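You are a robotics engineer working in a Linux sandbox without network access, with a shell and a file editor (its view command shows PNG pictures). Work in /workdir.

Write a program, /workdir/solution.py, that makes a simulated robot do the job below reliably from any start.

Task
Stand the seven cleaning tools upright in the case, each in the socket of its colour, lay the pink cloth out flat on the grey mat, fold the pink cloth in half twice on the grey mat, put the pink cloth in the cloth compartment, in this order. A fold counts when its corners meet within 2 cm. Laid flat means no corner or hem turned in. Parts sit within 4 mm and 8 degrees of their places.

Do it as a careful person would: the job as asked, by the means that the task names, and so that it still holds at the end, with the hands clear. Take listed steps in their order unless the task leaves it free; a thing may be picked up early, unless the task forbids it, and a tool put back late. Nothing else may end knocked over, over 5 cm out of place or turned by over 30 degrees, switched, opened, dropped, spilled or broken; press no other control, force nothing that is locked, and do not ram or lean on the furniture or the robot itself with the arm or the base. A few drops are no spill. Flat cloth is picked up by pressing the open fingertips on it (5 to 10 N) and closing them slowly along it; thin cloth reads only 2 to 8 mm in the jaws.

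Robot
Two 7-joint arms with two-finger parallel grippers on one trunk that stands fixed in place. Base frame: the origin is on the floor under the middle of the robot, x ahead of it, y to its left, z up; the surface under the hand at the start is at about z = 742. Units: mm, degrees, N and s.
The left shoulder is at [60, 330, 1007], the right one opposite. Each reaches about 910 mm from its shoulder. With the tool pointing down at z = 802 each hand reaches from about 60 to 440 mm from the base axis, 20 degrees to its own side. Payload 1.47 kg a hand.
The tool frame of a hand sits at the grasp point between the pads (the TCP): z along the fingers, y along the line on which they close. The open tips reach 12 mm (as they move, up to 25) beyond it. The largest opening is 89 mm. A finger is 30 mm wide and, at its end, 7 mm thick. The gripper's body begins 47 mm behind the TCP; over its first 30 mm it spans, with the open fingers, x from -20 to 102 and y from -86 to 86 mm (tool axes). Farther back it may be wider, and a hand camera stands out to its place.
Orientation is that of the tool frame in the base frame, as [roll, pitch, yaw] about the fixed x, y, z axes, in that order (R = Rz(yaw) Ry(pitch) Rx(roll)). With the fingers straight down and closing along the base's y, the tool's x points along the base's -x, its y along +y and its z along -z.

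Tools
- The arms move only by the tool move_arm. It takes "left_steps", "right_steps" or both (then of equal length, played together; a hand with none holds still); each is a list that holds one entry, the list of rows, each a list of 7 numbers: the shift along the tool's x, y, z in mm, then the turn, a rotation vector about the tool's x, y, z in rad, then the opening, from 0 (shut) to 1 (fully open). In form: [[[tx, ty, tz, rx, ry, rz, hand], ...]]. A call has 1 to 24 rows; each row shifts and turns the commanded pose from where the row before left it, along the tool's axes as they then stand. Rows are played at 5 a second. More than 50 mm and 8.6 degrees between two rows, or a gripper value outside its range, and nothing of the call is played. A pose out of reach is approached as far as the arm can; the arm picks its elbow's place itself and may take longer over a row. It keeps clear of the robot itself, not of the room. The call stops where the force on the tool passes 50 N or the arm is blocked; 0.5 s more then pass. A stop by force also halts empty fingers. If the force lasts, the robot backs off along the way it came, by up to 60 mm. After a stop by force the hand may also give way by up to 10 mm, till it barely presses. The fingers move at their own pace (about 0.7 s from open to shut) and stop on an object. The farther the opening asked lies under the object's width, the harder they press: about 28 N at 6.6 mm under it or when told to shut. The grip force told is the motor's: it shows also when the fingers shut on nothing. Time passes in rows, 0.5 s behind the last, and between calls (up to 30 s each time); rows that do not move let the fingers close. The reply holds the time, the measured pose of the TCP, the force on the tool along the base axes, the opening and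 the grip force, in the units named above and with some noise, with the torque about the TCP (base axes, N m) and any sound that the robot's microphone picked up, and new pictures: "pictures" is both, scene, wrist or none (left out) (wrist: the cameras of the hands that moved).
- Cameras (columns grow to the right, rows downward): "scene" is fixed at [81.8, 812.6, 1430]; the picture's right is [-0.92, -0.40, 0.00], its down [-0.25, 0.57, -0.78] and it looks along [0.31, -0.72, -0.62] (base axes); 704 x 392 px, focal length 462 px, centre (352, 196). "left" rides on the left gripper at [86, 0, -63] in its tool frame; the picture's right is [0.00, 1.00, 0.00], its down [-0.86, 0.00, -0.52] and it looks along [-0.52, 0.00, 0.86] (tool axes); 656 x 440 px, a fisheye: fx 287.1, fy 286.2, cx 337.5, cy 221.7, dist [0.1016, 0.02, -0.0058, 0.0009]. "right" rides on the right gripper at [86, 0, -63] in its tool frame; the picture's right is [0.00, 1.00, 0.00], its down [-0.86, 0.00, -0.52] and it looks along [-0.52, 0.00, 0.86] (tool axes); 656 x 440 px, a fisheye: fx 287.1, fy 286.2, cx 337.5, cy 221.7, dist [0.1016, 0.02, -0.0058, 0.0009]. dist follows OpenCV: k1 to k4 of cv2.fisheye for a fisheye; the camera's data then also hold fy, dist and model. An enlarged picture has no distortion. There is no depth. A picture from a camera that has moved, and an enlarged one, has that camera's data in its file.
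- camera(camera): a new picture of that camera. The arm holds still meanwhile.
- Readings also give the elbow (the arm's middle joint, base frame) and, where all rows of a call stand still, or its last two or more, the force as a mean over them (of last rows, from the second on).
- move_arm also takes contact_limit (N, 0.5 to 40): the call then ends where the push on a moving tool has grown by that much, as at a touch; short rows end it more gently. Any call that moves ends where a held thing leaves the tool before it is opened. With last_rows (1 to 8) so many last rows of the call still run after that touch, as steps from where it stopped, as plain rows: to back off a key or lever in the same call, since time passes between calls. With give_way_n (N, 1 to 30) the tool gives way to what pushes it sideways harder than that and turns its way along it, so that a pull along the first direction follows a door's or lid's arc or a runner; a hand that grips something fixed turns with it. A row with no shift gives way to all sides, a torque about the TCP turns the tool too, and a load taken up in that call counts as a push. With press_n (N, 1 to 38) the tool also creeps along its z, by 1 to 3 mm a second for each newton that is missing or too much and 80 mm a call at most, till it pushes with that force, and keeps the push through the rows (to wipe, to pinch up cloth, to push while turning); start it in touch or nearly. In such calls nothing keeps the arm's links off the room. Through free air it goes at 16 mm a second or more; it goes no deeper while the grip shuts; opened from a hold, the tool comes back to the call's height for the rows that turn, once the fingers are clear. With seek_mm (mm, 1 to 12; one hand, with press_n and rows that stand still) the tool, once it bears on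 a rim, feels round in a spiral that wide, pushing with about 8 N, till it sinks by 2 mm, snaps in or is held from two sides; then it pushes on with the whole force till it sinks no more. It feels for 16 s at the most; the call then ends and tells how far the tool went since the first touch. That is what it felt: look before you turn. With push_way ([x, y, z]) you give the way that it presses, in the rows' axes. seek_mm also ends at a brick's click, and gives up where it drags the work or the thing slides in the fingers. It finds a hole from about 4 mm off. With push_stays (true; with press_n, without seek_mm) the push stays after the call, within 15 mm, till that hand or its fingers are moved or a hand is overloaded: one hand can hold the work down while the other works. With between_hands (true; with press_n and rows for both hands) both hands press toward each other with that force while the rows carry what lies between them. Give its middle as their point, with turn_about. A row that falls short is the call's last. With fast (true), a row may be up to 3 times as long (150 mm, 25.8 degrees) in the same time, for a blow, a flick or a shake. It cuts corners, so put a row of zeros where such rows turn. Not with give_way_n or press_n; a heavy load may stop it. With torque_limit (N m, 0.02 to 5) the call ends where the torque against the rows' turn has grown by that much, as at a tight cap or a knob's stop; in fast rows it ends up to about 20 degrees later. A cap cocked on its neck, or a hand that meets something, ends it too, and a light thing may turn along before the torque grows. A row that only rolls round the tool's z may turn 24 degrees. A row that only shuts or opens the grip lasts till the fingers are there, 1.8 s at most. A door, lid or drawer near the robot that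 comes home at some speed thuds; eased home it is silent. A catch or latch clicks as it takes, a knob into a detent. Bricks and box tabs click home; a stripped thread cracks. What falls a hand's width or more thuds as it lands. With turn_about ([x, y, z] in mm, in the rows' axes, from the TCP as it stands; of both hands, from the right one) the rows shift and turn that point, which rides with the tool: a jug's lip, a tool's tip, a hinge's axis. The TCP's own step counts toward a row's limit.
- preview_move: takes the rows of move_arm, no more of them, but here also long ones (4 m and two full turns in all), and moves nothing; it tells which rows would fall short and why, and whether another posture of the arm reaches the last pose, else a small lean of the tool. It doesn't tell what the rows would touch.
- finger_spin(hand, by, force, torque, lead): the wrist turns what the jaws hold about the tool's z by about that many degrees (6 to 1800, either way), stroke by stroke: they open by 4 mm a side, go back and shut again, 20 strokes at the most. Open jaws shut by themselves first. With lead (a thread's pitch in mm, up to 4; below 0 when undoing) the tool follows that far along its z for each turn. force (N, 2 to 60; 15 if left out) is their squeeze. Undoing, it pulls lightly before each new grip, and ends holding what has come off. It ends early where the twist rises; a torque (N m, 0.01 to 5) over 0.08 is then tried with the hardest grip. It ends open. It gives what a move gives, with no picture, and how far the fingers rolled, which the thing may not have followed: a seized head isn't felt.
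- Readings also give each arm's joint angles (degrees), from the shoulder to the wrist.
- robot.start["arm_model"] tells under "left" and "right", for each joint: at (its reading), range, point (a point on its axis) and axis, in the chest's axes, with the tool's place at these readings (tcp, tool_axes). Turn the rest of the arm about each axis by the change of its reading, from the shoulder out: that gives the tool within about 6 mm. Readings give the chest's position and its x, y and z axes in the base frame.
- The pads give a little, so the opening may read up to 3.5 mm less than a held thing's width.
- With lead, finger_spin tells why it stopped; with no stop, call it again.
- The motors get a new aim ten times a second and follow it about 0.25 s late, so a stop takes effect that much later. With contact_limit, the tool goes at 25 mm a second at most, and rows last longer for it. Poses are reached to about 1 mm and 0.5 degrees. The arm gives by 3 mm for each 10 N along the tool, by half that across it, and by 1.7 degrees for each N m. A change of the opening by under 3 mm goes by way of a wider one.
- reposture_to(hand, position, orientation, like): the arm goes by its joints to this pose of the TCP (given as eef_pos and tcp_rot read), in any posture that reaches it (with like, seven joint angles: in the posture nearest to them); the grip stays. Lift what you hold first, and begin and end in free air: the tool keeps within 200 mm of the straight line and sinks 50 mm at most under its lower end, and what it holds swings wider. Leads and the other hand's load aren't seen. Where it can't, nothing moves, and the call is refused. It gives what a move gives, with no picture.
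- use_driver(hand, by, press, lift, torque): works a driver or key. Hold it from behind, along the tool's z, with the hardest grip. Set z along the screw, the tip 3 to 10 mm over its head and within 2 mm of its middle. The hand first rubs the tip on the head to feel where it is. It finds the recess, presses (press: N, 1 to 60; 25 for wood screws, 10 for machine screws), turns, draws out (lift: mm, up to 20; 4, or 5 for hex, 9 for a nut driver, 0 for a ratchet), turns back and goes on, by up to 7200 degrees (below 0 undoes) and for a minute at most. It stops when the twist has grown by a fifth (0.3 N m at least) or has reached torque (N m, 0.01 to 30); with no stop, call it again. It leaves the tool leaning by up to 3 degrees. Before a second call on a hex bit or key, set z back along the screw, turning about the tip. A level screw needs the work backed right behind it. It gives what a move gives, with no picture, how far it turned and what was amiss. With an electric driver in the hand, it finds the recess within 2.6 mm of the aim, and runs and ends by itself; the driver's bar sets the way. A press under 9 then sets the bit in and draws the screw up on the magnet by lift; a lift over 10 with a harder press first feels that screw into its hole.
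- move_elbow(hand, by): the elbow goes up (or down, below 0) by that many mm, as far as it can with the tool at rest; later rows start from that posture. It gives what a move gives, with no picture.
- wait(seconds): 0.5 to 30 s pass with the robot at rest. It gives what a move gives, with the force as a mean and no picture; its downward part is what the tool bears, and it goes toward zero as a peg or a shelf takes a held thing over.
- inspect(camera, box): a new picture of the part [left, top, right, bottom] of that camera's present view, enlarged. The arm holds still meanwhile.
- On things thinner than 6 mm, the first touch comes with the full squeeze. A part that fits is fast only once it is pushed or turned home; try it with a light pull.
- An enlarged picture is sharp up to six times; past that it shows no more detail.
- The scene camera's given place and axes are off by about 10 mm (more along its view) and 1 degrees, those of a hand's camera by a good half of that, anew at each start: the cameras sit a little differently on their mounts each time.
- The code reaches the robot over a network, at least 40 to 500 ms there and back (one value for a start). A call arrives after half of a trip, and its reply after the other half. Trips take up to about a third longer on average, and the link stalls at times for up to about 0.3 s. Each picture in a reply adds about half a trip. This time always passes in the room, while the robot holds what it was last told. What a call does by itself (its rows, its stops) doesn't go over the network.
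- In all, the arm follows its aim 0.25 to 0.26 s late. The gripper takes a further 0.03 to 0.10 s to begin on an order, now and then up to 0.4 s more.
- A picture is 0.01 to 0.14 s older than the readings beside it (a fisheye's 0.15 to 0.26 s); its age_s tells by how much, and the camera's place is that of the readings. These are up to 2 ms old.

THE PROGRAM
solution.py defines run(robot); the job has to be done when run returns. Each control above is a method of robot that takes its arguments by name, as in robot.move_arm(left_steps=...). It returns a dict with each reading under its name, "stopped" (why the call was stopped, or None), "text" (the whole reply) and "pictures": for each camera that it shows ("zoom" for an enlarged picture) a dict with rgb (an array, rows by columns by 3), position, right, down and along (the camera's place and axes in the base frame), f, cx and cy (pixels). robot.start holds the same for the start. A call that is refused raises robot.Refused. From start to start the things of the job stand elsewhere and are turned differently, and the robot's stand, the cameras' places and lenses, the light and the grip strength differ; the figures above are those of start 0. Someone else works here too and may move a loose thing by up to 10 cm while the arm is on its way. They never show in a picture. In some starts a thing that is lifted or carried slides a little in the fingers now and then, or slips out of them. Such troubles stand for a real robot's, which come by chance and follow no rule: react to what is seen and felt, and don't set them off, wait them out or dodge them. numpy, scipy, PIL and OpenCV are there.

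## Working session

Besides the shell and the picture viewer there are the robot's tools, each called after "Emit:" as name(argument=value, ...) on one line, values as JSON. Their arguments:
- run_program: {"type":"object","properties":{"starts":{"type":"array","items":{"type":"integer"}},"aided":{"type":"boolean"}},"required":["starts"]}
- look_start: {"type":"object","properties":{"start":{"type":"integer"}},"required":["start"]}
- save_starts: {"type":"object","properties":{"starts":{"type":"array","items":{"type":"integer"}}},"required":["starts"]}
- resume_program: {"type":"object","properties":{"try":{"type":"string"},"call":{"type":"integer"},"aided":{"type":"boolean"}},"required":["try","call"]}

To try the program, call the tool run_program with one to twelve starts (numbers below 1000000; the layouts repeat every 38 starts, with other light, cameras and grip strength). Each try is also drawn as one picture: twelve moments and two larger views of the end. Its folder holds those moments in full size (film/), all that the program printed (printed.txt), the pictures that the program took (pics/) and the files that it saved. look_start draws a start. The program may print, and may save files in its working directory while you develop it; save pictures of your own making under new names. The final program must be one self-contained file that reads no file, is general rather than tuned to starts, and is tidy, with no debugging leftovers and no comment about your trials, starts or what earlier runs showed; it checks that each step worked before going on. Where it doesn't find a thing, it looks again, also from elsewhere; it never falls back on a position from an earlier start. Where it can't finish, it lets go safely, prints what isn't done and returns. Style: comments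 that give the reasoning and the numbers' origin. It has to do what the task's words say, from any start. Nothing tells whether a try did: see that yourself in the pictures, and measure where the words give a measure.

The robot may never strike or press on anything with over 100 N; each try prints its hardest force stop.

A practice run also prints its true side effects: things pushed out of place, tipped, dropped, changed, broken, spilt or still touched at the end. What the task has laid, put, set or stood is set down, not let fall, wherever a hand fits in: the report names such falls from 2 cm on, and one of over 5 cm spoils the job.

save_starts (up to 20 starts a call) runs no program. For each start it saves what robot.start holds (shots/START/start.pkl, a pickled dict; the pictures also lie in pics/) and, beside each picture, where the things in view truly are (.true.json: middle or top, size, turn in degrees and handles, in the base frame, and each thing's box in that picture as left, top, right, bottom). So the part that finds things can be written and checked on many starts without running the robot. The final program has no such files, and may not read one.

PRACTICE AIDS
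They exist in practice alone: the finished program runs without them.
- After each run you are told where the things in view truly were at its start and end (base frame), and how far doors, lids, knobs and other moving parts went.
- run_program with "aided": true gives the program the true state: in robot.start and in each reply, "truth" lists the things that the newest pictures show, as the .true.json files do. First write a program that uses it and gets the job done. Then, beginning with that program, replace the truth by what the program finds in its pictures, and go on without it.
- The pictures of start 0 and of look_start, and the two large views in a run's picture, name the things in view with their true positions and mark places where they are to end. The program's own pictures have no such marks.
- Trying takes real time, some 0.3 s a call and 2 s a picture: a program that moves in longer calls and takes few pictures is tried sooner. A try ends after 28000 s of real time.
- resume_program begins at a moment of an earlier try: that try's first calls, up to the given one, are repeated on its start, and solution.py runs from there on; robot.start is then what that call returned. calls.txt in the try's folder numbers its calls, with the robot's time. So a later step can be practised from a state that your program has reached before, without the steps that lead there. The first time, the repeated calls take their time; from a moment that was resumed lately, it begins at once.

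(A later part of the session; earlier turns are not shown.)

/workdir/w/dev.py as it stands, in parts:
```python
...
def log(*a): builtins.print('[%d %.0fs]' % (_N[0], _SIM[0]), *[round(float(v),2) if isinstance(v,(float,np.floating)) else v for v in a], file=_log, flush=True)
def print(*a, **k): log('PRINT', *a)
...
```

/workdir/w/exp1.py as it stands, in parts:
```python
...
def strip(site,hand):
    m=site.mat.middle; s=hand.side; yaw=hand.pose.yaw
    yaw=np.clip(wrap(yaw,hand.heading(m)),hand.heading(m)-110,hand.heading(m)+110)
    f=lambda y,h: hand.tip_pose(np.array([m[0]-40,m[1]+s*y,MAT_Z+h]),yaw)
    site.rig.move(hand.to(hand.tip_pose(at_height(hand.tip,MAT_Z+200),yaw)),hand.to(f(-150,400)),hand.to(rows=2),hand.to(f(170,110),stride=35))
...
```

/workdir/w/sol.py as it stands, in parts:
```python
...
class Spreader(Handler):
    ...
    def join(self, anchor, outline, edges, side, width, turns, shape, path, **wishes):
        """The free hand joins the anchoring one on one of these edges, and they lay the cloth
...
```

```bash
cd /workdir; cat > w/r2.py <<'EOF'
import sys,re,glob
for d in sorted(glob.glob('/workdir/runs/103*')):
    out=[];last=''
    for l in open(d+'/log.txt'):
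        t=l.split('] ',1)[-1].strip(); w=t.split()
        if not w or w[0]=='.' or not l.startswith('['): continue
        if w[0]=='again': out.append('+')
        if w[0]=='end' and last!='end': out.append('E')
        if w[0]=='PRINT': out.append('<%s>'%(t[6:].replace('Setback: ','').replace('the cloth ','')[:32]))
        if w[0]=='flat?': out.append('=%d'%(100*float(w[1])))
        if w[0]=='ear' and last!='ear': out.append('ear')
        if w[0]=='fold': out.append('FOLD')
        if w[0]=='flip': out.append('FLIP')
        if w[0]=='stow': out.append('STOW')
        if w[0]=='wavy': out.append('w%.1f'%float(w[1]))
        if w[0]=='left?': out.append('L'+w[1])
        if w[0] in('folded?','stowed?'): out.append(w[0][0]+re.sub(r'\s+',' ',re.sub(r'\.\d*','',t[8:])))
        if w[0]=='TIPS': out.append('t%d'%float(w[2]))
        if w[0]=='AIMVIEW': out.append('a%d'%float(w[2]))
        if w[0]=='STOWED': out.append('S%s\n     '%(w[1][0]))
        last=w[0]
    print(d.split('/')[-1].replace('start',''),' '.join(out).rstrip())
EOF
python3 w/r2.py; ls runs/103_start351 | head -20; ls runs/103_start351/pics | wc -l
```

```text
103_320 =24 + + + + + <did not come open> =23 <hangs bunched up> =19 <hangs bunched up> =24 <hangs bunched up> =28 + + + + + <did not come open> =19 + + + + + <did not come open> =32 =31 + + + =63 =68 E + =36 E =41 + + + + + <did not come open> =24 + + + + + <did not come open> =25 + + + + + <did not come open> =21 + <the left hand can't reach [ 603.> =21 + <hangs bunched up> =25 <hangs bunched up> =25 + + + + + <did not come open> =19 <hangs bunched up> =21 <hangs bunched up> =16 <hangs bunched up> =17 <the left arm fell short> =28 =82 =87 =89 =91 =93 =91 =90 E =82 =101 =98 =100 ear =101 FOLD f1 [145 270 122 273] [8 7 3 2] FLIP f2 [144 143 134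 137] [3 3 9 1 ] w8.5 t27 a21 STOW s[123 120 136 136] [2 2 4 5] -0 w6.6 ST
      <Not done: bring the folded cloth>
103_321 =27 =84 =102 ear =102 FOLD f1 [139 270 125 273] [9 1 2 3] FLIP f2 [133 136 139 141] [2 5 2 5] w2.5 t15 t10 t21 =25 =85 =102 ear =102 ear =101 =102 FOLD f1 [142 276 120 276] [6 3 1 2] FLIP f2 [135 141 142 139] [2 3 3 8] w2.8 t5 t8 t14 a13 STOW L0.0 s[120 140 144 108] [ 0 11 5 6] -6 w10.7 SF
      + + + <hangs bunched up> =28 + + + + + <did not come open> =27 + =34 + <the left wrist can't turn that f> =43 =72 =100 =98 =101 =100 =102 =101 ear =101 E =87 =102 =101 =102 =102 =101 =102 ear =102 ear =102 E =81 =102 =102 =102 =102 FOLD f1 [142 279 126 270] [6 4 4 2] FLIP f2 [143 140 137 139] [1 2 0 4] w2.5 t13 t5 t16 a11 STOW L0.0 s[128 128 138 131] [ 3 12 1 4] -3 w8.8 SF
      + =66 =87 =97 =99 =101 =101 =101 E =83 =101 =102 =102 =102 =102 =100 E =80 =101 =102 =102 =102 =102 =101 ear =102 ear =101 E =83 =102 =102 =102 =102 =102 =101 FOLD f1 [139 278 138 273] [ 9 4 10 19] =50 =56 E =82 =100 =101 =101 =98 =100 =102 FOLD f1 [125 278 141 279] [ 1 3 6 14] =48 E =83 =101 =99 =101 FOLD f1 [141 273 137 277] [7 2 0 4] FLIP f2 [146 131 138 129] [1 1 1 3] w4.8 t12 t24 a25 STOW L0.0 s[127 142 106 123] [1 7 5 3] -10 w6.6 ST
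      <Not done: bring the folded cloth>
103_323 <stopped in row 2 (left hand): th> <the red air duster did not go in> =26 =81 =102 =102 =103 ear =103 ear =102 =102 ear =103 FOLD f1 [125 275 126 277] [10 2 2 3] FLIP f2 [134 133 123 142] [4 4 0 1] w0.7 t6 t11 t16 a16 STOW L1.0 <a corner of stayed on the mat> f2 [140 135 114 136] [6 5 0 0] a31 STOW L0.0 s[137 111 128 129] [7 5 1 1] -15 w6.8 SF
      <hangs bunched up> =20 <is not where it was laid> =18 <is not where it was laid> =20 <hangs bunched up> =28 =43 =79 =99 =101 FOLD f1 [141 276 121 276] [4 3 0 4] FLIP f2 [137 134 139 142] [4 0 3 2] w2.9 t16 t9 t19 =25 + =62 =64 E =84 =101 FOLD f1 [122 274 143 278] [7 2 1 7] FLIP f2 [139 145 138 138] [0 2 1 2] w3.1 t13 t19 =26 =83 =101 FOLD f1 [126 277 130 272] [9 2 2 5] FLIP f2 [144 142 129 137] [4 3 3 1 ] w2.3 t20 =25 =63 =74 =75 E =86 =102 ear =102 FOLD f1 [138 273 138 274] [5 2 1 3] FLIP f2 [144 141 138 138] [4 1 1 0] w1.2 t10 t12 t13 a14 STOW L0.0 s[132 129 131 135] [2 4 0 3] -10 w3.8 t12 t14 ST
      <The kit is packed.>
103_326 =26 + =74 =101 =102 FOLD f1 [130 281 125 269] [ 1 10 9 4] FLIP f2 [149 142 118 144] [5 8 0 2] =25 =67 =77 =78 E <the left arm fell short> =30 E <is not where it was laid> =26 =43 E + =80 =101 =101 =102 =102 =103 =102 E =79 =98 =98 =93 =94 =102 =101 ear =100 E =83 =100 FOLD f1 [124 276 139 275] [10 2 3 6] FLIP f2 [142 138 135 141] [1 0 2 0] w1.8 t15 t21 =26 + =53 E + =80 =100 ear =101 FOLD f1 [120 273 145 275] [4 0 4 9] FLIP f2 [141 139 139 143] [0 0 4 5 ] w4.2 t15 t24 =26 + + + + + <did not come open> =33 <hangs bunched up> =25 + + + + + <did not come open> =28 =75 =96 =100 ear =100 FOLD =83 =101 FOLD f1 [141 276 132 282] [9 4 8 2] FLIP f2 [142 137 134 141] [ 1 2 10 1] w3.0 t19 =25 + + =64 =65 E + + =40 + =39 =28 + + + =44 E =36 + + =78 =95 =96 =94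 <Not done: lay out flat and fold >
103_328 <stopped in row 4 (left hand): th> =26 + =66 =90 =100 =102 =101 FOLD f1 [143 266 123 278] [6 3 0 3] FLIP f2 [144 135 130 142] [4 3 0 8] w4.0 t15 t14 t13 a15 STOW L0.0 s[123 127 138 140] [1 2 0 4] -12 w3.4 t18 t18 t19 SF
      <hangs bunched up> =17 <is not where it was laid> =24 =67 =85 =91 =95 =97 =102 ear =102 FOLD f1 [139 275 121 271] [12 1 1 1] FLIP f2 [139 139 136 140] [ 2 1 3 10] w3.1 t18 t13 t24 =25 =48 E =67 =70 =70 E =84 =101 FOLD f1 [143 273 121 278 ] [5 3 0 4] FLIP f2 [136 138 142 142] [1 2 2 9] w2.4 t16 t16 t23 =26 + + =82 =99 =101 =102 ear =102 FOLD f1 [122 279 144 274] [4 4 4 5] FLIP f2 [141 140 139 140] [0 1 1 1] w3.3 t10 t18 t12 a17 STOW L0.0 s[113 133 143 118] [5 2 3 7] -5 w1.6 t11 t11 t15 ST
      <The kit is packed.>
103_331 <stopped in row 3 (left hand): th> =27 + + =76 =100 =99 =102 FOLD f1 [125 276 125 272] [2 2 1 3] FLIP f2 [130 140 126 142] [1 1 2 1] w1.8 t2 t7 t2 a4 STOW L0.0 s[125 117 133 123] [4 2 2 1] -18 w3.9 t57 SF
      + =79 =99 =101 ear =101 FOLD f1 [144 276 126 268 ] [6 3 0 2] FLIP f2 [142 138 133 137] [1 2 1 5 ] w3.1 t14 t10 t15 a11 STOW L0.0 s[134 126 114 140] [7 3 1 0] -14 w4.3 t7 t7 t14 ST
      <The kit is packed.>
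103_336 =26 + =83 =101 =100 FOLD f1 [126 282 142 269] [7 3 3 3 ] FLIP f2 [134 146 149 147 ] [5 5 5 3] =27 <hangs bunched up> =28 =31 E <is not where it was laid> =22 <hangs bunched up> =34 + =78 =100 =97 =100 =101 =102 =101 E =84 =101 =99 =100 =101 =101 =101 E =83 =101 =102 =101 =99 =102 =100 E =80 =100 =98 =100 =100 =97 =98 E =84 =101 =98 =101 =101 =101 =101 E =84 =101 =101 =101 =99 =98 =100 ear =101 ear =101 ear =101 FOLD =82 =101 =102 =98 =97 ear =97 ear =97 =102 ear =102 FOLD f1 [140 271 119 279] [7 1 0 1] FLIP f2 [136 141 138 142] [3 4 3 0] w1.4 t28 =26 =37 E =53 + + + =84 =95 =93 =99 =100 =100 =100 ear =101 ear =101 ear =101 FOLD =81 =99 ear =99 ear =99 =98 =98 =98 =101 =101 ear =101 FOLD f1 [130 280 125 275] [ 6 11 0 3] FLIP f2 [140 140 131 140] [2 6 6 1] w3.2 t20 =25 + =81 =100 =101 =99 =101 ear =102 ear =102 =102 =102 FOLD f1 [123 273 127 270] [5 1 0 2 ] FLIP f2 [131 141 126 131] [1 2 0 2] w2.8 t6 t12 t16 a16 STOW L0.0 s[114 131 122 139] [5 1 1 1] -4 w1.9 t19 ST
      <Not done: bring the folded cloth>
103_340 =28 =47 =83 =102 FOLD f1 [135 274 122 277] [7 2 0 4] FLIP f2 [140 137 136 140] [4 3 1 5] w3.4 t8 t7 t13 a11 STOW L0.0 s[121 120 126 135] [5 7 6 7] -15 w3.7 t14 t14 t21 SF
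      =87 =102 FOLD f1 [127 277 125 272] [6 2 0 2] FLIP f2 [129 137 126 139] [3 1 1 2] w2.6 t8 t11 t14 a14 STOW L0.0 s[132 117 127 119] [ 2 10 3 1] -8 w3.1 t18 t20 SF
      <is no longer where it was> SF
      =44 =40 =65 =80
103_342 =23 =69 =85 =85 =76 =81 =99 =100 ear =100 FOLD f1 [123 285 127 281] [7 5 4 0] FLIP f2 [147 138 124 145] [2 7 0 3] w2.7 t16 t20 =25 + + + =77 =89 =93 =91 =92 =98 =100 E =80 =98 =98 =102 FOLD f1 [123 282 130 274] [2 0 0 5] FLIP f2 [128 140 128 141] [3 1 1 1] w1.6 t6 t8 t9 a10 STOW L0.0 s[136 112 130 123 ] [3 9 2 2] -7 w4.6 t23 SF
      =84 =101 FOLD f1 [122 279 126 279] [6 6 1 4] FLIP f2 [130 136 123 140] [2 4 0 1] w2.4 t15 t19 =23 =40 E =43 + =33 =81 =100 ear =101 ear =101 =101 =100 <the left arm fell short> <While letting go: the left arm f> <While letting go: the left arm f> <While letting go: the left arm f> <the left arm fell short> <While letting go: the left arm f> <While letting go: the left arm f> <While letting go: the left arm f> <the left arm fell short> <While letting go: the left arm f> <While letting go: the left arm f> <While letting go: the left arm f> <the left arm fell short> <While letting go: the left arm f> <While letting go: the left arm f> <While letting go: the left arm f> <the left arm fell short> <While letting go: the left arm f> <While letting go: the left arm f> <While letting go: the left arm f> <the left arm fell short> <While letting go: the left arm f> <While letting go: the left arm f> <While letting go: the left arm f> <the left arm fell short> <While letting go: the left arm f> <While letting go: the left arm f> <While letting go: the left arm f> <the left arm fell short> <While letting go: the left arm f> <While letting go: the left arm f> <While letting go: the left arm f> <the left arm fell short> <While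 letting go: the left arm f> <While letting go: the left arm f> <While letting go: the left arm f> <the left arm fell short> <While letting go: the left arm f> <While letting go: the left arm f> <While letting go: the left arm f> <the left arm fell short> <While letting go: the left arm f> <While letting go: the left arm f> <While letting go: the left arm f> <the left arm fell short> <While letting go: the left arm f> <While letting go: the left arm f> <While letting go: the left arm f> <the left arm fell short> <While letting go: the left arm f> <While letting go: the left arm f> <While letting go: the left arm f> <the left arm fell short> <While letting go: the left arm f> <While letting go: the left arm f> <While letting go: the left arm f> <the left arm fell short> <While letting go: the left arm f> <While letting go: the left arm f> <While letting go: the left arm f> <the left arm fell short> <While letting go: the left arm f> <While letting go: the left arm f> <While letting go: the left arm f> <the left arm fell short> <While letting go: the left arm f> <While letting go: the left arm f> <While letting go: the left arm f> <the left arm fell short> <While letting go: the left arm f> <While letting go: the left arm f> <While letting go: the left arm f> <the left arm fell short> <While letting go: the left arm f> <While letting go: the left arm f> <While letting go: the left arm f> <the left arm fell short> <While letting go: the left arm f> <While letting go: the left arm f> <While letting go: the left arm f> <the left arm fell short> <While letting go: the left arm f> <While letting go: the left arm f> <While letting go: the left arm f> <the left arm fell short> <While letting go: the left arm f> <While letting go: the left arm f> <While letting go: the left arm f>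 <the left arm fell short> <While letting go: the left arm f> <While letting go: the left arm f> <While letting go: the left arm f> <the left arm fell short> <While letting go: the left arm f> <While letting go: the left arm f> <While letting go: the left arm f> <the left arm fell short> <While letting go: the left arm f> <While letting go: the left arm f> <While letting go: the left arm f> <the left arm fell short> <While letting go: the left arm f> <While letting go: the left arm f> <While letting go: the left arm f> <the left arm fell short> <While letting go: the left arm f> <While letting go: the left arm f> <While letting go: the left arm f> <the left arm fell short> <While letting go: the left arm f> <While letting go: the left arm f> <While letting go: the left arm f> <the left arm fell short> <While letting go: the left arm f> <While letting go: the left arm f> <While letting go: the left arm f> <the left arm fell short> <While letting go: the left arm f> <While letting go: the left arm f> <While letting go: the left arm f> <the left arm fell short> <While letting go: the left arm f> <While letting go: the left arm f> <While letting go: the left arm f> <the left arm fell short> <While letting go: the left arm f> <While letting go: the left arm f> <While letting go: the left arm f> <the left arm fell short> <While letting go: the left arm f> <While letting go: the left arm f> <While letting go: the left arm f> <the left arm fell short> <While letting go: the left arm f> <While letting go: the left arm f> <While letting go: the left arm f> <the left arm fell short> <While letting go: the left arm f> <While letting go: the left arm f> <While letting go: the left arm f> <the left arm fell short> <While letting go: the left arm f> <While letting go: the left arm f> <While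 letting go: the left arm f> <the left arm fell short> <While letting go: the left arm f> <While letting go: the left arm f> <While letting go: the left arm f> <the left arm fell short> <While letting go: the left arm f> <While letting go: the left arm f> <While letting go: the left arm f> <the left arm fell short> <While letting go: the left arm f> <While letting go: the left arm f> <While letting go: the left arm f> <the left arm fell short> <While letting go: the left arm f> <While letting go: the left arm f> <While letting go: the left arm f> <the left arm fell short> <While letting go: the left arm f> <While letting go: the left arm f> <While letting go: the left arm f> <the left arm fell short> <While letting go: the left arm f> <While letting go: the left arm f> <While letting go: the left arm f> <the left arm fell short> <While letting go: the left arm f> <While letting go: the left arm f> <While letting go: the left arm f> <the left arm fell short> <While letting go: the left arm f> <While letting go: the left arm f> <While letting go: the left arm f> <the left arm fell short> <While letting go: the left arm f> <While letting go: the left arm f> <While letting go: the left arm f> <the left arm fell short> <While letting go: the left arm f> <While letting go: the left arm f> <While letting go: the left arm f> <the left arm fell short> <While letting go: the left arm f> <While letting go: the left arm f> <While letting go: the left arm f> <the left arm fell short> <While letting go: the left arm f> <While letting go: the left arm f> <While letting go: the left arm f> <the left arm fell short> <While letting go: the left arm f> <While letting go: the left arm f> <While letting go: the left arm f> <the left arm fell short> <While letting go: the left arm f> <While letting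 go: the left arm f> <While letting go: the left arm f> <the left arm fell short> <While letting go: the left arm f> <While letting go: the left arm f> <While letting go: the left arm f> <the left arm fell short> <While letting go: the left arm f> <While letting go: the left arm f> <While letting go: the left arm f> <the left arm fell short> <While letting go: the left arm f> <While letting go: the left arm f> <While letting go: the left arm f> <the left arm fell short> <While letting go: the left arm f> <While letting go: the left arm f> <While letting go: the left arm f> <the left arm fell short> <While letting go: the left arm f> <While letting go: the left arm f> <While letting go: the left arm f> <the left arm fell short> <While letting go: the left arm f> <While letting go: the left arm f> <While letting go: the left arm f> <the left arm fell short> <While letting go: the left arm f> <While letting go: the left arm f> <While letting go: the left arm f> <the left arm fell short> <While letting go: the left arm f> <While letting go: the left arm f> <While letting go: the left arm f> <the left arm fell short> <While letting go: the left arm f> <While letting go: the left arm f> <While letting go: the left arm f> <the left arm fell short> <While letting go: the left arm f> <While letting go: the left arm f> <While letting go: the left arm f> <the left arm fell short> <While letting go: the left arm f> <While letting go: the left arm f> <While letting go: the left arm f> <the left arm fell short> <While letting go: the left arm f> <While letting go: the left arm f> <While letting go: the left arm f> <the left arm fell short> <While letting go: the left arm f> <While letting go: the left arm f> <While letting go: the left arm f> <the left arm fell short> <While letting go: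 the left arm f> <While letting go: the left arm f> <While letting go: the left arm f> <the left arm fell short> <While letting go: the left arm f> <While letting go: the left arm f> <While letting go: the left arm f> <the left arm fell short> <While letting go: the left arm f> <While letting go: the left arm f> <While letting go: the left arm f> <the left arm fell short> <While letting go: the left arm f> <While letting go: the left arm f> <While letting go: the left arm f> <the left arm fell short> <While letting go: the left arm f> <While letting go: the left arm f> <While letting go: the left arm f> <the left arm fell short> <While letting go: the left arm f> <While letting go: the left arm f> <While letting go: the left arm f> <the left arm fell short> <While letting go: the left arm f> <While letting go: the left arm f> <While letting go: the left arm f> <the left arm fell short> <While letting go: the left arm f> <While letting go: the left arm f> <While letting go: the left arm f> <the left arm fell short> <While letting go: the left arm f> <While letting go: the left arm f> <While letting go: the left arm f> <the left arm fell short> <While letting go: the left arm f> <While letting go: the left arm f> <While letting go: the left arm f> <the left arm fell short> <While letting go: the left arm f> <While letting go: the left arm f> <While letting go: the left arm f> <the left arm fell short> <While letting go: the left arm f> <While letting go: the left arm f> <While letting go: the left arm f> <the left arm fell short> <While letting go: the left arm f> <While letting go: the left arm f> <While letting go: the left arm f> <the left arm fell short> <While letting go: the left arm f> <While letting go: the left arm f> <While letting go: the left arm f> <the left arm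 fell short> <While letting go: the left arm f> <While letting go: the left arm f> <While letting go: the left arm f> <the left arm fell short> <While letting go: the left arm f> <While letting go: the left arm f> <While letting go: the left arm f> <the left arm fell short> <While letting go: the left arm f> <While letting go: the left arm f> <While letting go: the left arm f> <the left arm fell short> <While letting go: the left arm f> <While letting go: the left arm f> <While letting go: the left arm f> <the left arm fell short> <While letting go: the left arm f> <While letting go: the left arm f> <While letting go: the left arm f> <the left arm fell short> <While letting go: the left arm f> <While letting go: the left arm f> <While letting go: the left arm f> <the left arm fell short> <While letting go: the left arm f> <While letting go: the left arm f> <While letting go: the left arm f> <the left arm fell short> <While letting go: the left arm f> <While letting go: the left arm f> <While letting go: the left arm f> <the left arm fell short> <While letting go: the left arm f> <While letting go: the left arm f> <While letting go: the left arm f> <the left arm fell short> <While letting go: the left arm f> <While letting go: the left arm f> <While letting go: the left arm f> <the left arm fell short> <While letting go: the left arm f> <While letting go: the left arm f> <While letting go: the left arm f> <the left arm fell short> <While letting go: the left arm f> <While letting go: the left arm f> <While letting go: the left arm f> <the left arm fell short> <While letting go: the left arm f> <While letting go: the left arm f> <While letting go: the left arm f> <the left arm fell short> <While letting go: the left arm f> <While letting go: the left arm f> <While letting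 go: the left arm f> <the left arm fell short> <While letting go: the left arm f> <While letting go: the left arm f> <While letting go: the left arm f> <the left arm fell short> <While letting go: the left arm f> <While letting go: the left arm f> <While letting go: the left arm f> <the left arm fell short> <While letting go: the left arm f> <While letting go: the left arm f> <While letting go: the left arm f> <the left arm fell short> <While letting go: the left arm f> <While letting go: the left arm f> <While letting go: the left arm f> <the left arm fell short> <While letting go: the left arm f> <While letting go: the left arm f> <While letting go: the left arm f> <the left arm fell short> <While letting go: the left arm f> <While letting go: the left arm f> <While letting go: the left arm f> <the left arm fell short> <While letting go: the left arm f> <While letting go: the left arm f> <While letting go: the left arm f> <the left arm fell short> <While letting go: the left arm f> <While letting go: the left arm f> <While letting go: the left arm f> <the left arm fell short> <While letting go: the left arm f> <While letting go: the left arm f> <While letting go: the left arm f> <the left arm fell short> <While letting go: the left arm f> <While letting go: the left arm f> <While letting go: the left arm f> <the left arm fell short> <While letting go: the left arm f> <While letting go: the left arm f> <While letting go: the left arm f> <the left arm fell short> <While letting go: the left arm f> <While letting go: the left arm f> <While letting go: the left arm f> <the left arm fell short> <While letting go: the left arm f> <While letting go: the left arm f> <While letting go: the left arm f> <the left arm fell short> <While letting go: the left arm f> <While letting go: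 the left arm f> <While letting go: the left arm f> <the left arm fell short> <While letting go: the left arm f> <While letting go: the left arm f> <While letting go: the left arm f> <the left arm fell short> <While letting go: the left arm f> <While letting go: the left arm f> <While letting go: the left arm f> <the left arm fell short> <While letting go: the left arm f> <While letting go: the left arm f> <While letting go: the left arm f> <the left arm fell short> <While letting go: the left arm f> <While letting go: the left arm f> <While letting go: the left arm f> <the left arm fell short> <While letting go: the left arm f> <While letting go: the left arm f> <While letting go: the left arm f> <the left arm fell short> <While letting go: the left arm f> <While letting go: the left arm f> <While letting go: the left arm f> <the left arm fell short> <While letting go: the left arm f> <While letting go: the left arm f> <While letting go: the left arm f> <the left arm fell short> <While letting go: the left arm f> <While letting go: the left arm f> <While letting go: the left arm f> <the left arm fell short> <While letting go: the left arm f> <While letting go: the left arm f> <While letting go: the left arm f> <the left arm fell short> <While letting go: the left arm f> <While letting go: the left arm f> <While letting go: the left arm f> <the left arm fell short> <While letting go: the left arm f> <While letting go: the left arm f> <While letting go: the left arm f> <the left arm fell short> <While letting go: the left arm f> <While letting go: the left arm f> <While letting go: the left arm f> <the left arm fell short> <While letting go: the left arm f> <While letting go: the left arm f> <While letting go: the left arm f> <the left arm fell short> <While letting go: the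 left arm f> <While letting go: the left arm f> <While letting go: the left arm f> <the left arm fell short> <While letting go: the left arm f> <While letting go: the left arm f> <While letting go: the left arm f> <the left arm fell short> <While letting go: the left arm f> <While letting go: the left arm f> <While letting go: the left arm f> <the left arm fell short> <While letting go: the left arm f> <While letting go: the left arm f> <While letting go: the left arm f> <the left arm fell short> <While letting go: the left arm f> <While letting go: the left arm f> <While letting go: the left arm f> <the left arm fell short> <While letting go: the left arm f> <While letting go: the left arm f> <While letting go: the left arm f> <the left arm fell short> <While letting go: the left arm f> <While letting go: the left arm f> <While letting go: the left arm f> <the left arm fell short> <While letting go: the left arm f> <While letting go: the left arm f> <While letting go: the left arm f> <the left arm fell short> <While letting go: the left arm f> <While letting go: the left arm f> <While letting go: the left arm f> <the left arm fell short> <While letting go: the left arm f> <While letting go: the left arm f> <While letting go: the left arm f> <the left arm fell short> <While letting go: the left arm f> <While letting go: the left arm f> <While letting go: the left arm f> <the left arm fell short> <While letting go: the left arm f> <While letting go: the left arm f> <While letting go: the left arm f> <the left arm fell short> <While letting go: the left arm f> <While letting go: the left arm f> <While letting go: the left arm f> <the left arm fell short> <While letting go: the left arm f> <While letting go: the left arm f> <While letting go: the left arm f> <the left arm fell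 short> <While letting go: the left arm f> <While letting go: the left arm f> <While letting go: the left arm f> <the left arm fell short> <While letting go: the left arm f> <While letting go: the left arm f> <While letting go: the left arm f> <the left arm fell short> <While letting go: the left arm f> <While letting go: the left arm f> <While letting go: the left arm f> <the left arm fell short> <While letting go: the left arm f> <While letting go: the left arm f> <While letting go: the left arm f> <the left arm fell short> <While letting go: the left arm f> <While letting go: the left arm f> <While letting go: the left arm f> <the left arm fell short> <While letting go: the left arm f> <While letting go: the left arm f> <While letting go: the left arm f> <the left arm fell short> <While letting go: the left arm f> <While letting go: the left arm f> <While letting go: the left arm f> <the left arm fell short> <While letting go: the left arm f> <While letting go: the left arm f> <While letting go: the left arm f> <the left arm fell short> <While letting go: the left arm f> <While letting go: the left arm f> <While letting go: the left arm f> <the left arm fell short> <While letting go: the left arm f> <While letting go: the left arm f> <While letting go: the left arm f> <the left arm fell short> <While letting go: the left arm f> <While letting go: the left arm f> <While letting go: the left arm f> <the left arm fell short> <While letting go: the left arm f> <While letting go: the left arm f> <While letting go: the left arm f> <the left arm fell short> <While letting go: the left arm f> <While letting go: the left arm f> <While letting go: the left arm f> <the left arm fell short> <While letting go: the left arm f> <While letting go: the left arm f> <While letting go: the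 left arm f> <the left arm fell short> <While letting go: the left arm f> <While letting go: the left arm f> <While letting go: the left arm f> <the left arm fell short> <While letting go: the left arm f> <While letting go: the left arm f> <While letting go: the left arm f> <the left arm fell short> <While letting go: the left arm f> <While letting go: the left arm f> <While letting go: the left arm f> <the left arm fell short> <While letting go: the left arm f> <While letting go: the left arm f> <While letting go: the left arm f> <the left arm fell short> <While letting go: the left arm f> <While letting go: the left arm f> <While letting go: the left arm f> <the left arm fell short> <While letting go: the left arm f> <While letting go: the left arm f> <While letting go: the left arm f> <the left arm fell short> <While letting go: the left arm f> <While letting go: the left arm f> <While letting go: the left arm f> <the left arm fell short> <While letting go: the left arm f> <While letting go: the left arm f> <While letting go: the left arm f> <the left arm fell short> <While letting go: the left arm f> <While letting go: the left arm f> <While letting go: the left arm f> <the left arm fell short> <While letting go: the left arm f> <While letting go: the left arm f> <While letting go: the left arm f> <the left arm fell short> <While letting go: the left arm f> <While letting go: the left arm f> <While letting go: the left arm f> <the left arm fell short> <While letting go: the left arm f> <While letting go: the left arm f> <While letting go: the left arm f> <the left arm fell short> <While letting go: the left arm f> <While letting go: the left arm f> <While letting go: the left arm f> <the left arm fell short> <While letting go: the left arm f> <While letting go: the left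 arm f> <While letting go: the left arm f> <the left arm fell short> <While letting go: the left arm f> <While letting go: the left arm f> <While letting go: the left arm f> <the left arm fell short> <While letting go: the left arm f> <While letting go: the left arm f> <While letting go: the left arm f> <While letting go: the left arm f> <While letting go: the left arm f> <While letting go: the left arm f> <Not done: lay out flat and fold >
< truncated lines 26-28 >
...t13 t19 =25 =83 =102 FOLD f1 [120 279 145 273] [6 1 4 4] FLIP f2 [141 142 138 143 ] [0 3 1 3] w2.7 t15 t17 t17 a17 STOW L0.0 s[142 127 133 130] [3 2 0 0] -16 w3.3 t23 SF
      <is no longer where it was> SF
      <hangs bunched up> =20 + + =83 =101 ear =101 ear =100 FOLD f1 [136 275 122 274] [8 1 0 4] FLIP f2 [137 132 141 141] [4 6 3 5] w2.6 t13 t14 t17 a16 STOW L0.0 s[137 127 109 135] [ 7 12 1 2 ] -1 w4.7 t17 t61 SF
      <hangs bunched up> =25 + =84 =102 =102 ear =102 ear =102 FOLD f1 [121 281 145 275 ] [5 0 4 3] FLIP f2 [140 140 138 139] [1 3 0 1] w2.3 t16 t22 =26 + =86 =101 ear =101 FOLD f1 [124 277 127 268] [9 0 2 5] FLIP f2 [128 139 128 136] [3 1 2 2] w2.6 t6 t7 t13 a12 STOW L0.0 s[131 116 132 121] [3 0 6 1] -12 w3.9 t19 SF
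      <is no longer where it was> SF
      =45 E =49 =79 =100 FOLD f1 [121 274 143 272] [12 2 3 5 ] FLIP f2 [141 138 137 138] [2 1 2 0] w1.9 t19 =25 + =36 =34 E + + + + =73 =101 FOLD f1 [125 273 127 274] [6 3 1 2] FLIP f2 [138 129 127 138] [2 2 0 1] w3.2 t9 t14 t20 a17 STOW L0.0 s[144 101 136 137] [7 1 0 3] -4 w5.3 t36 ST
      <Not done: bring the folded cloth>
103_353 <stopped in row 12 (left hand): t> <the purple dropper bottle is no > <the purple dropper bottle is no > <the purple dropper bottle is no > <the purple dropper bottle is no > <the purple dropper bottle is no > <the purple dropper bottle is no > <the purple dropper bottle is no > <the purple dropper bottle is no > <the purple dropper bottle is no > <the purple dropper bottle is no > <the purple dropper bottle is no > <the purple dropper bottle is no > <Not done: stand the purple dropp>
b0000.png
c0000.png
calls.txt
film
film.png
k0000.png
log.txt
m0000.pkl
m0000.png
n0000.pkl
n0000.png
o0000.pkl
o0000.png
pics
printed.txt
s0000.png
solution.py
880
```

```bash
cd /workdir && cat src/60_cloth.py
```

```text
# ------------------------------------------------------------------------------------------
# Spreading the cloth
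# ------------------------------------------------------------------------------------------
# Standing on their corners, the fingers take the cloth along; standing flat, they often slide.
INWARD_TILT = (12, 20, 28)
ANY_TILT = (*INWARD_TILT, 0, -12, 38, -22, -32)
# Ways of laying hanging cloth down, as (distance from the end, height, lean). The hands go
# further than the cloth is long, so that its end is dragged a little and can't tuck under.
STRIP_PATH = ((420, 370, 0), (310, 325, 0), (170, 225, 0), (0, 150, 0))
TRIANGLE_PATH = ((300, 230, 0), (215, 180, 0), (100, 110, 0), (25, 45, 15), (0, 15, 25))
SHEET_PATH = ((290, 235, 0), (215, 190, 0), (100, 115, 0), (25, 50, -10), (-8, 28, -20), (0, 10, -15))

# Strokes over a corner that is turned in, as (distance inward, height) from 32 mm within its crease.
# The outward one turns back a tip that lies on top; the inward one rolls the crease off one beneath.
OUTWARD = ((0, 14), (0, 5), (0, 1.5), (-42, 1.5))
INWARD = ((0, 14), (-38, 14), (-38, 10), (-28, 7), (-19, 0))


def rectangle(near, far, half):
    return np.array([(near, -half), (far, -half), (far, half), (near, half)], float)


# Where the cloth ends up, from the line between the hands.
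TRIANGLE = np.array([(0, -150), (0, 150), (200, 0)])
SHEET = rectangle(-20, CLOTH_SIZE - 60, HALF)
SHEET_TURNS = np.arange(-10, 11, 5)     # more would not fit on the mat


class Spreader(Handler):
    """Gets the cloth from any heap to lying flat on the mat.

    One hand takes it beside a free corner and draws it out into a strip, whose far end is the
    opposite corner. Laid down by these two, it forms a triangle with a third corner at the apex.
    Held beside two neighbouring corners, it hangs open and is laid out."""

    def __init__(self, site):
        super().__init__(site)
        self.known_corners = []     # where the last step has left corners of the cloth
        self.pulls = []             # the ends of the laid sheet that are yet to be pulled
        self.strokes = []           # and the strokes that its corners may yet get
        self.relaid = False         # whether the last step was to lay it out by two corners

    def overview(self, hand):
        """A view from over the mat, and the cloth's rough outline in it."""
        rig, mat = self.rig, self.site.mat
        if not self.holding(rig.other(hand)):
            rig.rest(rig.other(hand))
        with suppress(FellShort):
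            rig.move(hand.to(hand.view_pose(at_height(mat.middle, MAT_Z), 420, above=18), OPEN))
        rig.settle()
        return Outline.seen(hand.look(), mat.middle, 450)

    def look(self, hand=None, heights=False):
        """The outline of the cloth on the mat; its heights take three more views."""
        rig, hand = self.rig, hand or self.rig.right
        outline = self.overview(hand)
        if outline is None or np.any(np.abs(self.site.mat.to_local(outline.middle)) > MAT_SIZE / 2):
            raise Astray("the cloth is not on the mat")
        view = hand.look_closely(outline.grown(12))
        outline = Outline.seen(view, outline.middle, 240) or outline
        if heights:
            others = []
            for slant, aside in ((28, 0), (-12, 26), (-12, -26)):
                rig.move(hand.to(hand.view_pose(at_height(outline.middle, MAT_Z), 380, slant, above=18, aside=aside)))
                rig.settle()
                others.append(hand.look_closely(outline.grown(20)))
            outline.measure_heights(view, others)
        return outline

    def likelihood(self, corner):
        return corner.promise + any(length(corner.at - known) < 45 for known in self.known_corners) / 2

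    def pair_holds(self, edges, tilts, sides=(1, -1)):
        """(cost, hold) for the ways in which the two hands can pinch pleats into two edges.
        The cloth is to trail to the left (side 1) or the right (-1) of the line between them."""
        middle, line = (edges[0].middle + edges[1].middle) / 2, bearing(edges[1].middle - edges[0].middle)
        ahead = np.mean([hand.heading(middle) for hand in self.rig.hands])
        hands = self.rig.hands[::-1] if wrap(line - ahead) > 0 else self.rig.hands
        for cost, poses in self.pinches({hand: pleat_poses(edge, tilts) for hand, edge in zip(hands, edges)}):
            for side in sides:
                yield cost, Hold(Frame(middle, line + 90 * side), poses)

    def plans(self, holds, turns, shape, path, sequel=lambda goal: 0, shift=(0, 0)):
        """(cost, hold, goal) for laying each hold down with each turn that leaves the arms
        uncrossed. sequel gives what the next step will cost from there."""
        places = {}
        for (cost, hold), turn in itertools.product(holds, turns):
            tips = {hand: hold.frame.to_local(pose.to_base(TIP)) for hand, pose in hold.poses.items()}
            if tips[self.rig.left][1] * np.cos(np.radians(turn)) <= 0:
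                continue
            if turn not in places:
                stations = {hand: [tip, tip + (0.85 * path[0][0], 0)] for hand, tip in tips.items()}
                strain, goal = self.place(turn, shape, stations, shift)
                places[turn] = strain + sequel(goal), goal.middle
            strain, middle = places[turn]
            yield cost + strain, hold, Frame(middle, wrap(turn, hold.frame.turn))

    def first_hold(self, outline):
        """The best one-handed hold beside a free corner, and whether that corner lies back along
        the outline (way 1) or ahead (-1). Failing that, a hold away from any corner."""
        edges, options = [], []
        # The other hand will have to reach all over the mat, and does so easily up to 740 mm.
        # Where way and hand are of the same sign, it will even have to work at the far side.
        strains = {hand: max(length(self.site.mat.middle - self.rig.other(hand).shoulder[:2]) - 740, 0) / 50
                   for hand in self.rig.hands}
        costs = {(hand, way): strain + hand.side / 10 + (way == hand.side) * (0.2 + sum(strains.values()))
                 for hand, strain in strains.items() for way in (1, -1)}
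        for corner, way in itertools.product(outline.corners[:5], (1, -1)):
            edge, doubt = outline.edge(corner.along + way * OFF_CORNER)
            short = max(OFF_CORNER - corner.runs[int(way < 0)], 0)
            edges.append((doubt - 2 * self.likelihood(corner) + short / 30, edge, way))
        # The tips of a folded cloth stand too high to pass for corners by their looks.
        for known, way in itertools.product(self.known_corners, (1, -1)):
            distances = length(outline.points - known)
            edge, doubt = outline.edge(np.argmin(distances) * OUTLINE_PITCH + way * OFF_CORNER)
            edges += [(doubt - 3, edge, way)] if distances.min() < 30 else []
        for along in np.arange(0, len(outline.points) * OUTLINE_PITCH, 30):
            edges.append((*outline.edge(along)[::-1], 1))
        for doubt, edge, way in sorted(edges, key=lambda entry: entry[0]):
            if len(options) < 12 and outline.off_corners(edge):
                options += [(doubt + cost / 20 + costs[hand, way], Hold(edge, poses), way) for hand in self.rig.hands
                            for cost, poses in self.pinches({hand: pleat_poses(edge, ANY_TILT, self.site.ground(edge.middle))})]
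        if not options:
            raise Astray("no edge of the cloth can be reached")
        return min(options, key=lambda option: option[0])[1:]

    def draw_out(self, hold, twist, extent):
        """Lifts the cloth by one hand and drags its lower end, which is expected to trail that
        far behind, into the other one's reach."""
        (hand,), hold, plans = hold.poses, hold.moved(hold.present), []
        shape = [(80, 0), *rectangle(extent - 80, extent + 20, 90), (extent + 90, 0)]
        stations = {hand: [(0, 0), (360, 0)], self.rig.other(hand): [(extent - 80, -50), (extent - 80, 50)]}
        for turn in range(50, 151, 10):
            cost, goal = self.place(-hand.side * turn, shape, stations)
            plans += [(cost + abs(turn - 100) / 100 + abs(off) / 30,
                       Hold(Frame(hold.frame.middle, hold.frame.turn + twist + off), hold.poses), goal)
                      for off in range(-60, 61, 20)]
        hold, goal = self.choose(plans, STRIP_PATH, "draw the cloth out")
        self.hoist(hold, goal, *STRIP_PATH[0][:2], over=80)
        self.lay(hold, goal, STRIP_PATH)
        return goal

    def far_edges(self, hand, strip):
        """Looks at the free end of a strip for (edge, way) beside the corner there. That may be
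        curled or half hidden, so the strip's furthest point counts as a corner too."""
        end = strip.to_base((220, 0))
        with suppress(FellShort):
            self.rig.move(hand.to(hand.view_pose(at_height(end, MAT_Z), 300, 10), OPEN))
        self.rig.settle()
        outline = Outline.seen(hand.look_closely(at_height(strip.to_base(rectangle(60, 340, 130)), MAT_Z)), end, 200)
        if outline is None:
            raise Slipped("the cloth is not where it was laid")
        distances = length(outline.points - strip.middle) * (strip.to_local(outline.points)[:, 0] > 60)
        if distances.max() < 140:
            raise Setback("the cloth hangs bunched up")
        ends = [corner.along for corner in outline.corners
                if corner.promise > 0.2 and length(corner.at - strip.middle) > distances.max() - 15]
        edges = [(*outline.edge(along + way * OFF_CORNER), way) for along in (*ends, np.argmax(distances) * OUTLINE_PITCH) for way in (1, -1)]
        log('far', distances.max(), [(round(c.promise, 2), strip.to_local(c.at), c.runs) for c in outline.corners if c.along in ends], [round(e[1], 2) for e in edges])
        return outline, [(edge, way) for edge, _, way in sorted(edges, key=lambda option: option[1]) if outline.off_corners(edge)]

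    def apex_edges(self, hand, way):
        """Looks for the free corner at the end of the hem that begins by the other hand, and for
        the place beside it on its other hem, which lies that way along the outline. Where the
        triangle's second layer is in the way there, the first hem has to do."""
        outline, edges = self.look(hand), []
        for corner, hem in itertools.product(outline.broad_corners, (way, -way)):
            offset = self.rig.other(hand).tip[:2] - corner.at
            edge, doubt = outline.edge(corner.along + hem * OFF_CORNER)
            if 150 < length(offset) < CLOTH_SIZE and corner.sides[int(way > 0)] @ unit(offset) > 0.75 and doubt < 0.7:
                log('apex', hem * way, corner.blunt, length(offset), corner.runs, doubt)
                edges.append((doubt - corner.runs[int(way < 0)] / 200 + 2 * (hem != way), edge))
        return outline, [edge for _, edge in sorted(edges, key=lambda option: option[0])]

    def pinches_beside(self, first, edge):
        """The poses, best first, in which the other hand can pinch an edge while this one holds on."""
        options = self.pinches({first: [(0, first.pose)], self.rig.other(first): pleat_poses(edge, ANY_TILT)})
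        return [poses for _, poses in sorted(options, key=lambda option: option[0])]

    def take_over(self, first, outline, edges):
        """The other hand takes the cloth from this one. Returns its hold and way, or None."""
        for edge, way in edges:
            for poses in self.pinches_beside(first, edge):
                poses = self.hover(Hold(edge, poses), outline)
                self.pinch(poses)
                self.release([first])
                return Hold(edge, poses), way
        return None

    def join(self, anchor, outline, edges, side, width, turns, shape, path, **wishes):
        """The free hand joins the anchoring one on one of these edges, and they lay the cloth
        down, trailing to the left (side 1) or right (-1) of the line from the anchor to the
        other hand. Returns hold and goal, or None if there is no way to."""
        first, = anchor.poses
        second = self.rig.other(first)
        for edge in edges:
            line = bearing(edge.middle - first.tip[:2])
            frame = Frame((edge.middle + first.tip[:2]) / 2, line + 90 * side)
            for poses in self.pinches_beside(first, edge):
                # Each hand will turn its pleat to run toward the other.
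                twists = {first: line - anchor.present.turn, second: line + 180 - edge.turn}
                slack = Hold(frame, {hand: Pose.putting(TIP, at_height(pose.to_base(TIP), MAT_Z), pose.yaw + wrap(twists[hand]),
                                                        INWARD_TILT[0] * toward(line + 180 * (hand is second)))
                                     for hand, pose in poses.items()})
                plans = self.plans([(0, slack.widened((width - slack.width) / 2))],
                                   turns + 90 * (side - first.side), shape, path, **wishes)
                try:
                    hold, goal = self.choose(plans, path, "lay the cloth down")
                except NoRoom:
                    continue
                # Till they stretch the cloth, the hands are no further apart than now.
                span = length(first.tip - poses[second].to_base(TIP) - 30 * UP)
                if arm_clearance(hold.widened((span - hold.width) / 2 - 6).poses, 0) > 5:
                    self.pinch(self.hover(Hold(frame, poses), outline))
                    return self.lay_taut(hold, goal, path), goal
        return None

    def lay_taut(self, hold, goal, path):
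        back, height = path[1][0], path[0][1]
        slack = hold.widened((length(self.rig.left.tip - self.rig.right.tip) - hold.width) / 2 - 6)
        self.hoist(slack, goal, back, height, over=HALF / 2)
        hold = self.stretch(hold, goal, back, height)
        self.lay(hold, goal, path)
        return hold

    def leave_sheet(self, hold, goal, side=1):
        """The sheet is least tidy where it was held, most so on the left (side 1) or the right of
        the way it trails. So it is first pulled away from there."""
        self.release(hold.poses)
        turn = 90 * round(goal.turn / 90)
        self.pulls, self.strokes = [turn - 90 * side * k for k in range(2, 8)], [OUTWARD, INWARD, OUTWARD]
        self.known_corners = []

    def open_strip(self, anchor, way, outline, edges):
        """From the strip by way of the triangle to the sheet. Tells whether it got there."""
        first, = anchor.poses
        second = self.rig.other(first)

        def apex_cost(goal):
            """Will the second arm get past the first one to the apex?"""
            tips = {first: (0, 150 * way), second: (160, -20 * way)}
            poses = {hand: Pose.putting(TIP, at_height(goal.to_base(tip), MAT_Z + HOVER * (hand is second)),
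                                        hand.heading(goal.middle)) for hand, tip in tips.items()}
            return (max(40 - arm_clearance(poses, 0), 0) / 10
                    + max(length((poses[second].tcp - second.shoulder)[:2]) - 660, 0) / 15)

        if not self.join(anchor, outline, edges, way, 300, way * np.arange(-40, 21, 10), TRIANGLE, TRIANGLE_PATH, sequel=apex_cost):
            raise NoRoom("the second hand found no place on the cloth")
        self.release([second])
        laid = self.join(anchor, *self.apex_edges(second, -way), -way, 245, SHEET_TURNS, SHEET, SHEET_PATH, shift=(100, 40 * way))
        if laid:
            self.leave_sheet(*laid, -way)
        return bool(laid)

    def open_up(self, outline):
        """A hold beside a first corner is the hardest to come by, so it is kept for several tries."""
        anchor, way = self.first_hold(outline)
        self.pinch(self.hover(anchor, outline))
        if not self.on_mat(outline.middle):     # hanging at full length, it has to clear the tools
            (hand,), start, end = anchor.poses, anchor.frame, self.site.mat.middle
            self.hoist(anchor, Frame(end, start.turn + hand.heading(end) - hand.heading(start.middle)), 0, 460, over=60)
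        self.known_corners, twist, extent = [], 0, CLOTH_SIZE + 5
        for _ in range(5):
            first, = anchor.poses
            strip = self.draw_out(anchor, twist, extent)
            outline, edges = self.far_edges(self.rig.other(first), strip)
            end = strip.to_local(outline.points)[:, 0].max()
            try:
                # Hanging freely it trails some 260 mm. If not, its far end makes a better hold.
                taken = end < 212 and self.take_over(first, outline, edges)
                if taken:
                    (anchor, way), twist, extent = taken, 0, CLOTH_SIZE + 5
                elif self.open_strip(anchor, way, outline, [edge for edge, _ in edges]):
                    return
            except NoRoom:      # another side of the strip is turned up, and its end brought nearer
                twist, extent = (twist + 120) % 180 - 60, max(min(extent - 30, end), 160)
            except Slipped:
                self.check_hold([first])
            log('again', [hand.name for hand in anchor.poses], way, twist, extent)
            self.withdraw(self.rig.other(*anchor.poses))
        raise Setback("the cloth did not come open")

    def lay_by_end(self, outline):
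        """Lays the cloth out anew from two free corners with a whole hem between them, held
        beside them on their other hems. Tells whether there were such corners."""
        options = []
        for first, second in outline.hems():
            edges, doubts = zip(outline.edge(first.along - OFF_CORNER), outline.edge(second.along + OFF_CORNER))
            likelihood = self.likelihood(first) + self.likelihood(second)
            log('end', first.at, second.at, doubts, likelihood)
            # On a cloth that is nearly open, even a curled corner is surely one of its own.
            if max(doubts) < 1 + outline.share and likelihood > 1 - outline.share:
                plans = self.plans(self.pair_holds(edges, ANY_TILT, (1,)), np.r_[SHEET_TURNS, SHEET_TURNS + 180],
                                   SHEET, SHEET_PATH, shift=(100, 0))
                with suppress(NoRoom):
                    options.append((sum(doubts) - likelihood, *self.choose(plans, SHEET_PATH, "lay the cloth out")))
        if options:
            _, hold, goal = min(options, key=lambda option: option[0])
            self.pinch(self.hover(hold, outline))
            self.leave_sheet(self.lay_taut(hold, goal, SHEET_PATH), goal)
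        return bool(options)

    def on_mat(self, points, margin=0.0):
        return np.all(np.abs(self.site.mat.to_local(points)) < MAT_SIZE / 2 - margin)

    def pull(self, outline, turn):
        """Slides the sheet so that it trails with that bearing, by the leading corners or else
        by the middle between them. The mat holds the rest back, which takes out ridges and
        unrolls a hem that is tucked under."""
        k = outline.side_before(turn)
        frame = Frame(outline.mid_side(k).middle, turn)
        inward, along = frame.to_local(outline.points).T
        # A short side may have a corner tucked under, where pressing would leave a crease.
        lacking = CLOTH_SIZE - outline.sides[k]
        aside = max(outline.sides[k] / 2 - 25 - max(1.5 * lacking, 0), 80)

        def touches(hand, station):
            point = at_height(frame.to_base((inward[np.abs(along - station) < 15].min() + 24, station)), MAT_Z)
            for outward, yaw in itertools.product((0, 15, -15, 28, -28, 42), (turn, turn + 180)):
                lean = 10 * toward(turn) + outward * toward(hand.heading(point))
                yield abs(outward) / 40, Pose.putting(TIP, point + corner_drop(length(lean)) * UP, yaw, lean)

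        (left, right), gaps = self.rig.hands, {1: 70, 2: 0}
        room = MAT_SIZE / 2 @ np.abs(toward(turn)) - frame.to_local(self.site.mat.middle)[0] + inward.min() - 20
        longest = np.clip(room, 60 if outline.share < 0.95 else 10, 110)
        plans = [(cost - 3 * len(poses) - way / 20, Hold(frame, poses), Frame(frame.to_base((-way, 0)), turn))
                 for stations in ({left: aside, right: -aside}, {left: -aside, right: aside}, {left: 0}, {right: 0})
                 for cost, poses in self.pinches({hand: touches(hand, at) for hand, at in stations.items()}, gaps[len(stations)])
                 for way in np.arange(longest, 9, -15)]
        hold, goal = self.choose(plans, ((0, 0, 0),), "pull the cloth smooth")
        log('pull', turn, length(goal.middle - frame.middle), aside, [h.side * int(length(p.lean)) for h, p in hold.poses.items()])
        self.press(self.hover(hold, outline, gaps[len(hold.poses)]), DRAW)
        self.draw(hold.poses, frame, length(goal.middle - frame.middle), np.clip(lacking / 2 + 5, 3, 10))

    def fingertips(self, frame, z, path):
        """The hold of one closed hand at a frame and height, its flat side along the frame's x."""
        options = [(abs(lean) / 10, Pose.putting(TIP, at_height(frame.middle, z), frame.turn + side, lean * toward(frame.turn)))
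                   for lean in (0, -12, 12, -24, 24, -36, 36) for side in (90, -90)]
        plans = [(cost + length(frame.middle - hand.shoulder[:2]) / 300, Hold(frame, poses), frame)
                 for hand in self.rig.hands for cost, poses in self.pinches({hand: options}, 0)]
        return self.choose(plans, path, "stroke the cloth")[0]

    def stroke(self, hold, path):
        for station in path:
            self.rig.move(together(hold.at(hold.frame, *station), stride=5))
        self.rig.move(together(hold.at(hold.frame, path[-1][0], 90), stride=20))

    def smooth_corners(self, outline):
        """Gives each corner that is turned in the next kind of stroke. Tells whether it did."""
        ears = [corner for corner in outline.broad_corners if corner.blunt > 6 and self.strokes]
        path = self.strokes.pop(0) if ears else None
        for corner in ears:
            log('ear', corner.blunt, corner.at, len(self.strokes))
            turn = bearing(corner.sides.sum(axis=0))
            with suppress(NoRoom):
                hold = self.fingertips(Frame(corner.at + 32 * toward(turn), turn), MAT_Z + 2, path)
                # The heights have to be finer than the arm knows them, so they count from a touch.
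                self.press(self.hover(hold, outline, 0), TOUCH)
                self.stroke(Hold(hold.frame, {hand: hand.pose for hand in hold.poses}), path)
        return bool(ears)

    def is_flat(self, outline):
        """A hem turned in takes 20 mm off two sides, and more than a corner's tip leaves 15
        missing. While many pulls are still to come, even low ridges are not put up with."""
        log('flat?', outline.share, outline.sides, outline.missing)
        leeway = 1 - len(self.pulls) / 12
        return (outline.share > 0.95 and np.all(np.abs(outline.sides - CLOTH_SIZE) < 15 * leeway)
                and outline.missing.max() < 9 + 4 * leeway and self.on_mat(outline.points))

    def spread(self, outline):
        """Takes the cloth one step nearer to lying flat."""
        # Pulls don't undo a hem that is turned over on top, so they go on only while they gain.
        if self.pulls and outline.share > np.interp(len(self.pulls), (3, 6), (0.9, 0.6)):
            return self.pull(outline, self.pulls.pop(0))
        if outline.share > 0.95 and self.smooth_corners(outline):
            return
        self.pulls, outline = [], self.look(heights=True)
        # If laying it out by two corners has left it doubled, they were not its own.
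        self.relaid = (outline.share > 0.7 or not self.relaid) and self.lay_by_end(outline)
        if not self.relaid:
            self.open_up(outline)

    def fetch(self):
        """Brings the cloth to the mat from wherever it lies, by a corner if it can."""
        site, rig = self.site, self.rig
        rig.rest(rig.right)
        outline = site.search(rig.left, lambda view: Outline.seen(view, site.mat.to_base(TABLE_FROM_MAT.mean(axis=0)), 480), "cloth")
        view = site.look_down(rig.left, outline.middle, 350)
        outline = Outline.seen(view, outline.middle, 240, site.ground(outline.middle) + 4) or outline
        with suppress(Astray):
            return self.open_up(outline)
        middle = outline.points.mean(axis=0)
        places = (middle + np.array([0.0, 0.4, 0.8])[:, None, None] * (outline.points[::150] - middle)).reshape(-1, 2)
        for place, hand in itertools.product(places[site.on_table(places, 30)], rig.hands):
            heading, point = hand.heading(place), at_height(place, site.ground(place))
            options = [(0, Pose.putting(finger_reach(PINCH_GAP) * UP, point + corner_drop(tilt) * UP, heading, tilt * toward(heading)))
                       for tilt in (*INWARD_TILT, -12, 40)]
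            for _, poses in self.pinches({hand: options}):
                hold = Hold(Frame(place, heading), poses)
                self.pinch(self.hover(hold, outline))
                return self.let_go()
        raise Setback("the cloth is out of reach")

    def withdraw(self, hand):
        self.rig.move(hand.to(gap=max(hand.asked_gap, 20)))
        self.rig.rest(hand)

    def let_go(self):
        """Lays what the hands hold on the mat and takes them clear. It is lowered on a slope,
        since it would coil up into a tight heap if it came straight down."""
        rig, mat = self.rig, self.site.mat
        hands = [hand for hand in rig.hands if self.holding(hand)]
        for hand in rig.hands:
            if hand not in hands:
                self.withdraw(hand)
        if hands:
            middle = np.mean([hand.tip for hand in hands], axis=0)
            way, height = (np.array([115, -115 * hands[0].side]), 360) if len(hands) == 1 else (np.array([100, 0]), 240)
            stations = at_height(middle, MAT_Z + height), at_height(mat.middle + way, MAT_Z + height), at_height(mat.middle - way, MAT_Z + 22)
            for poses in [{hand: hand.near_pose(hand.tip - middle + station) for hand in hands} for station in stations]:
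                with suppress(FellShort):       # the next station is nearer
                    rig.move(together(poses, stride=20))
            self.release(hands)
        for hand in hands:
            rig.rest(hand)
```

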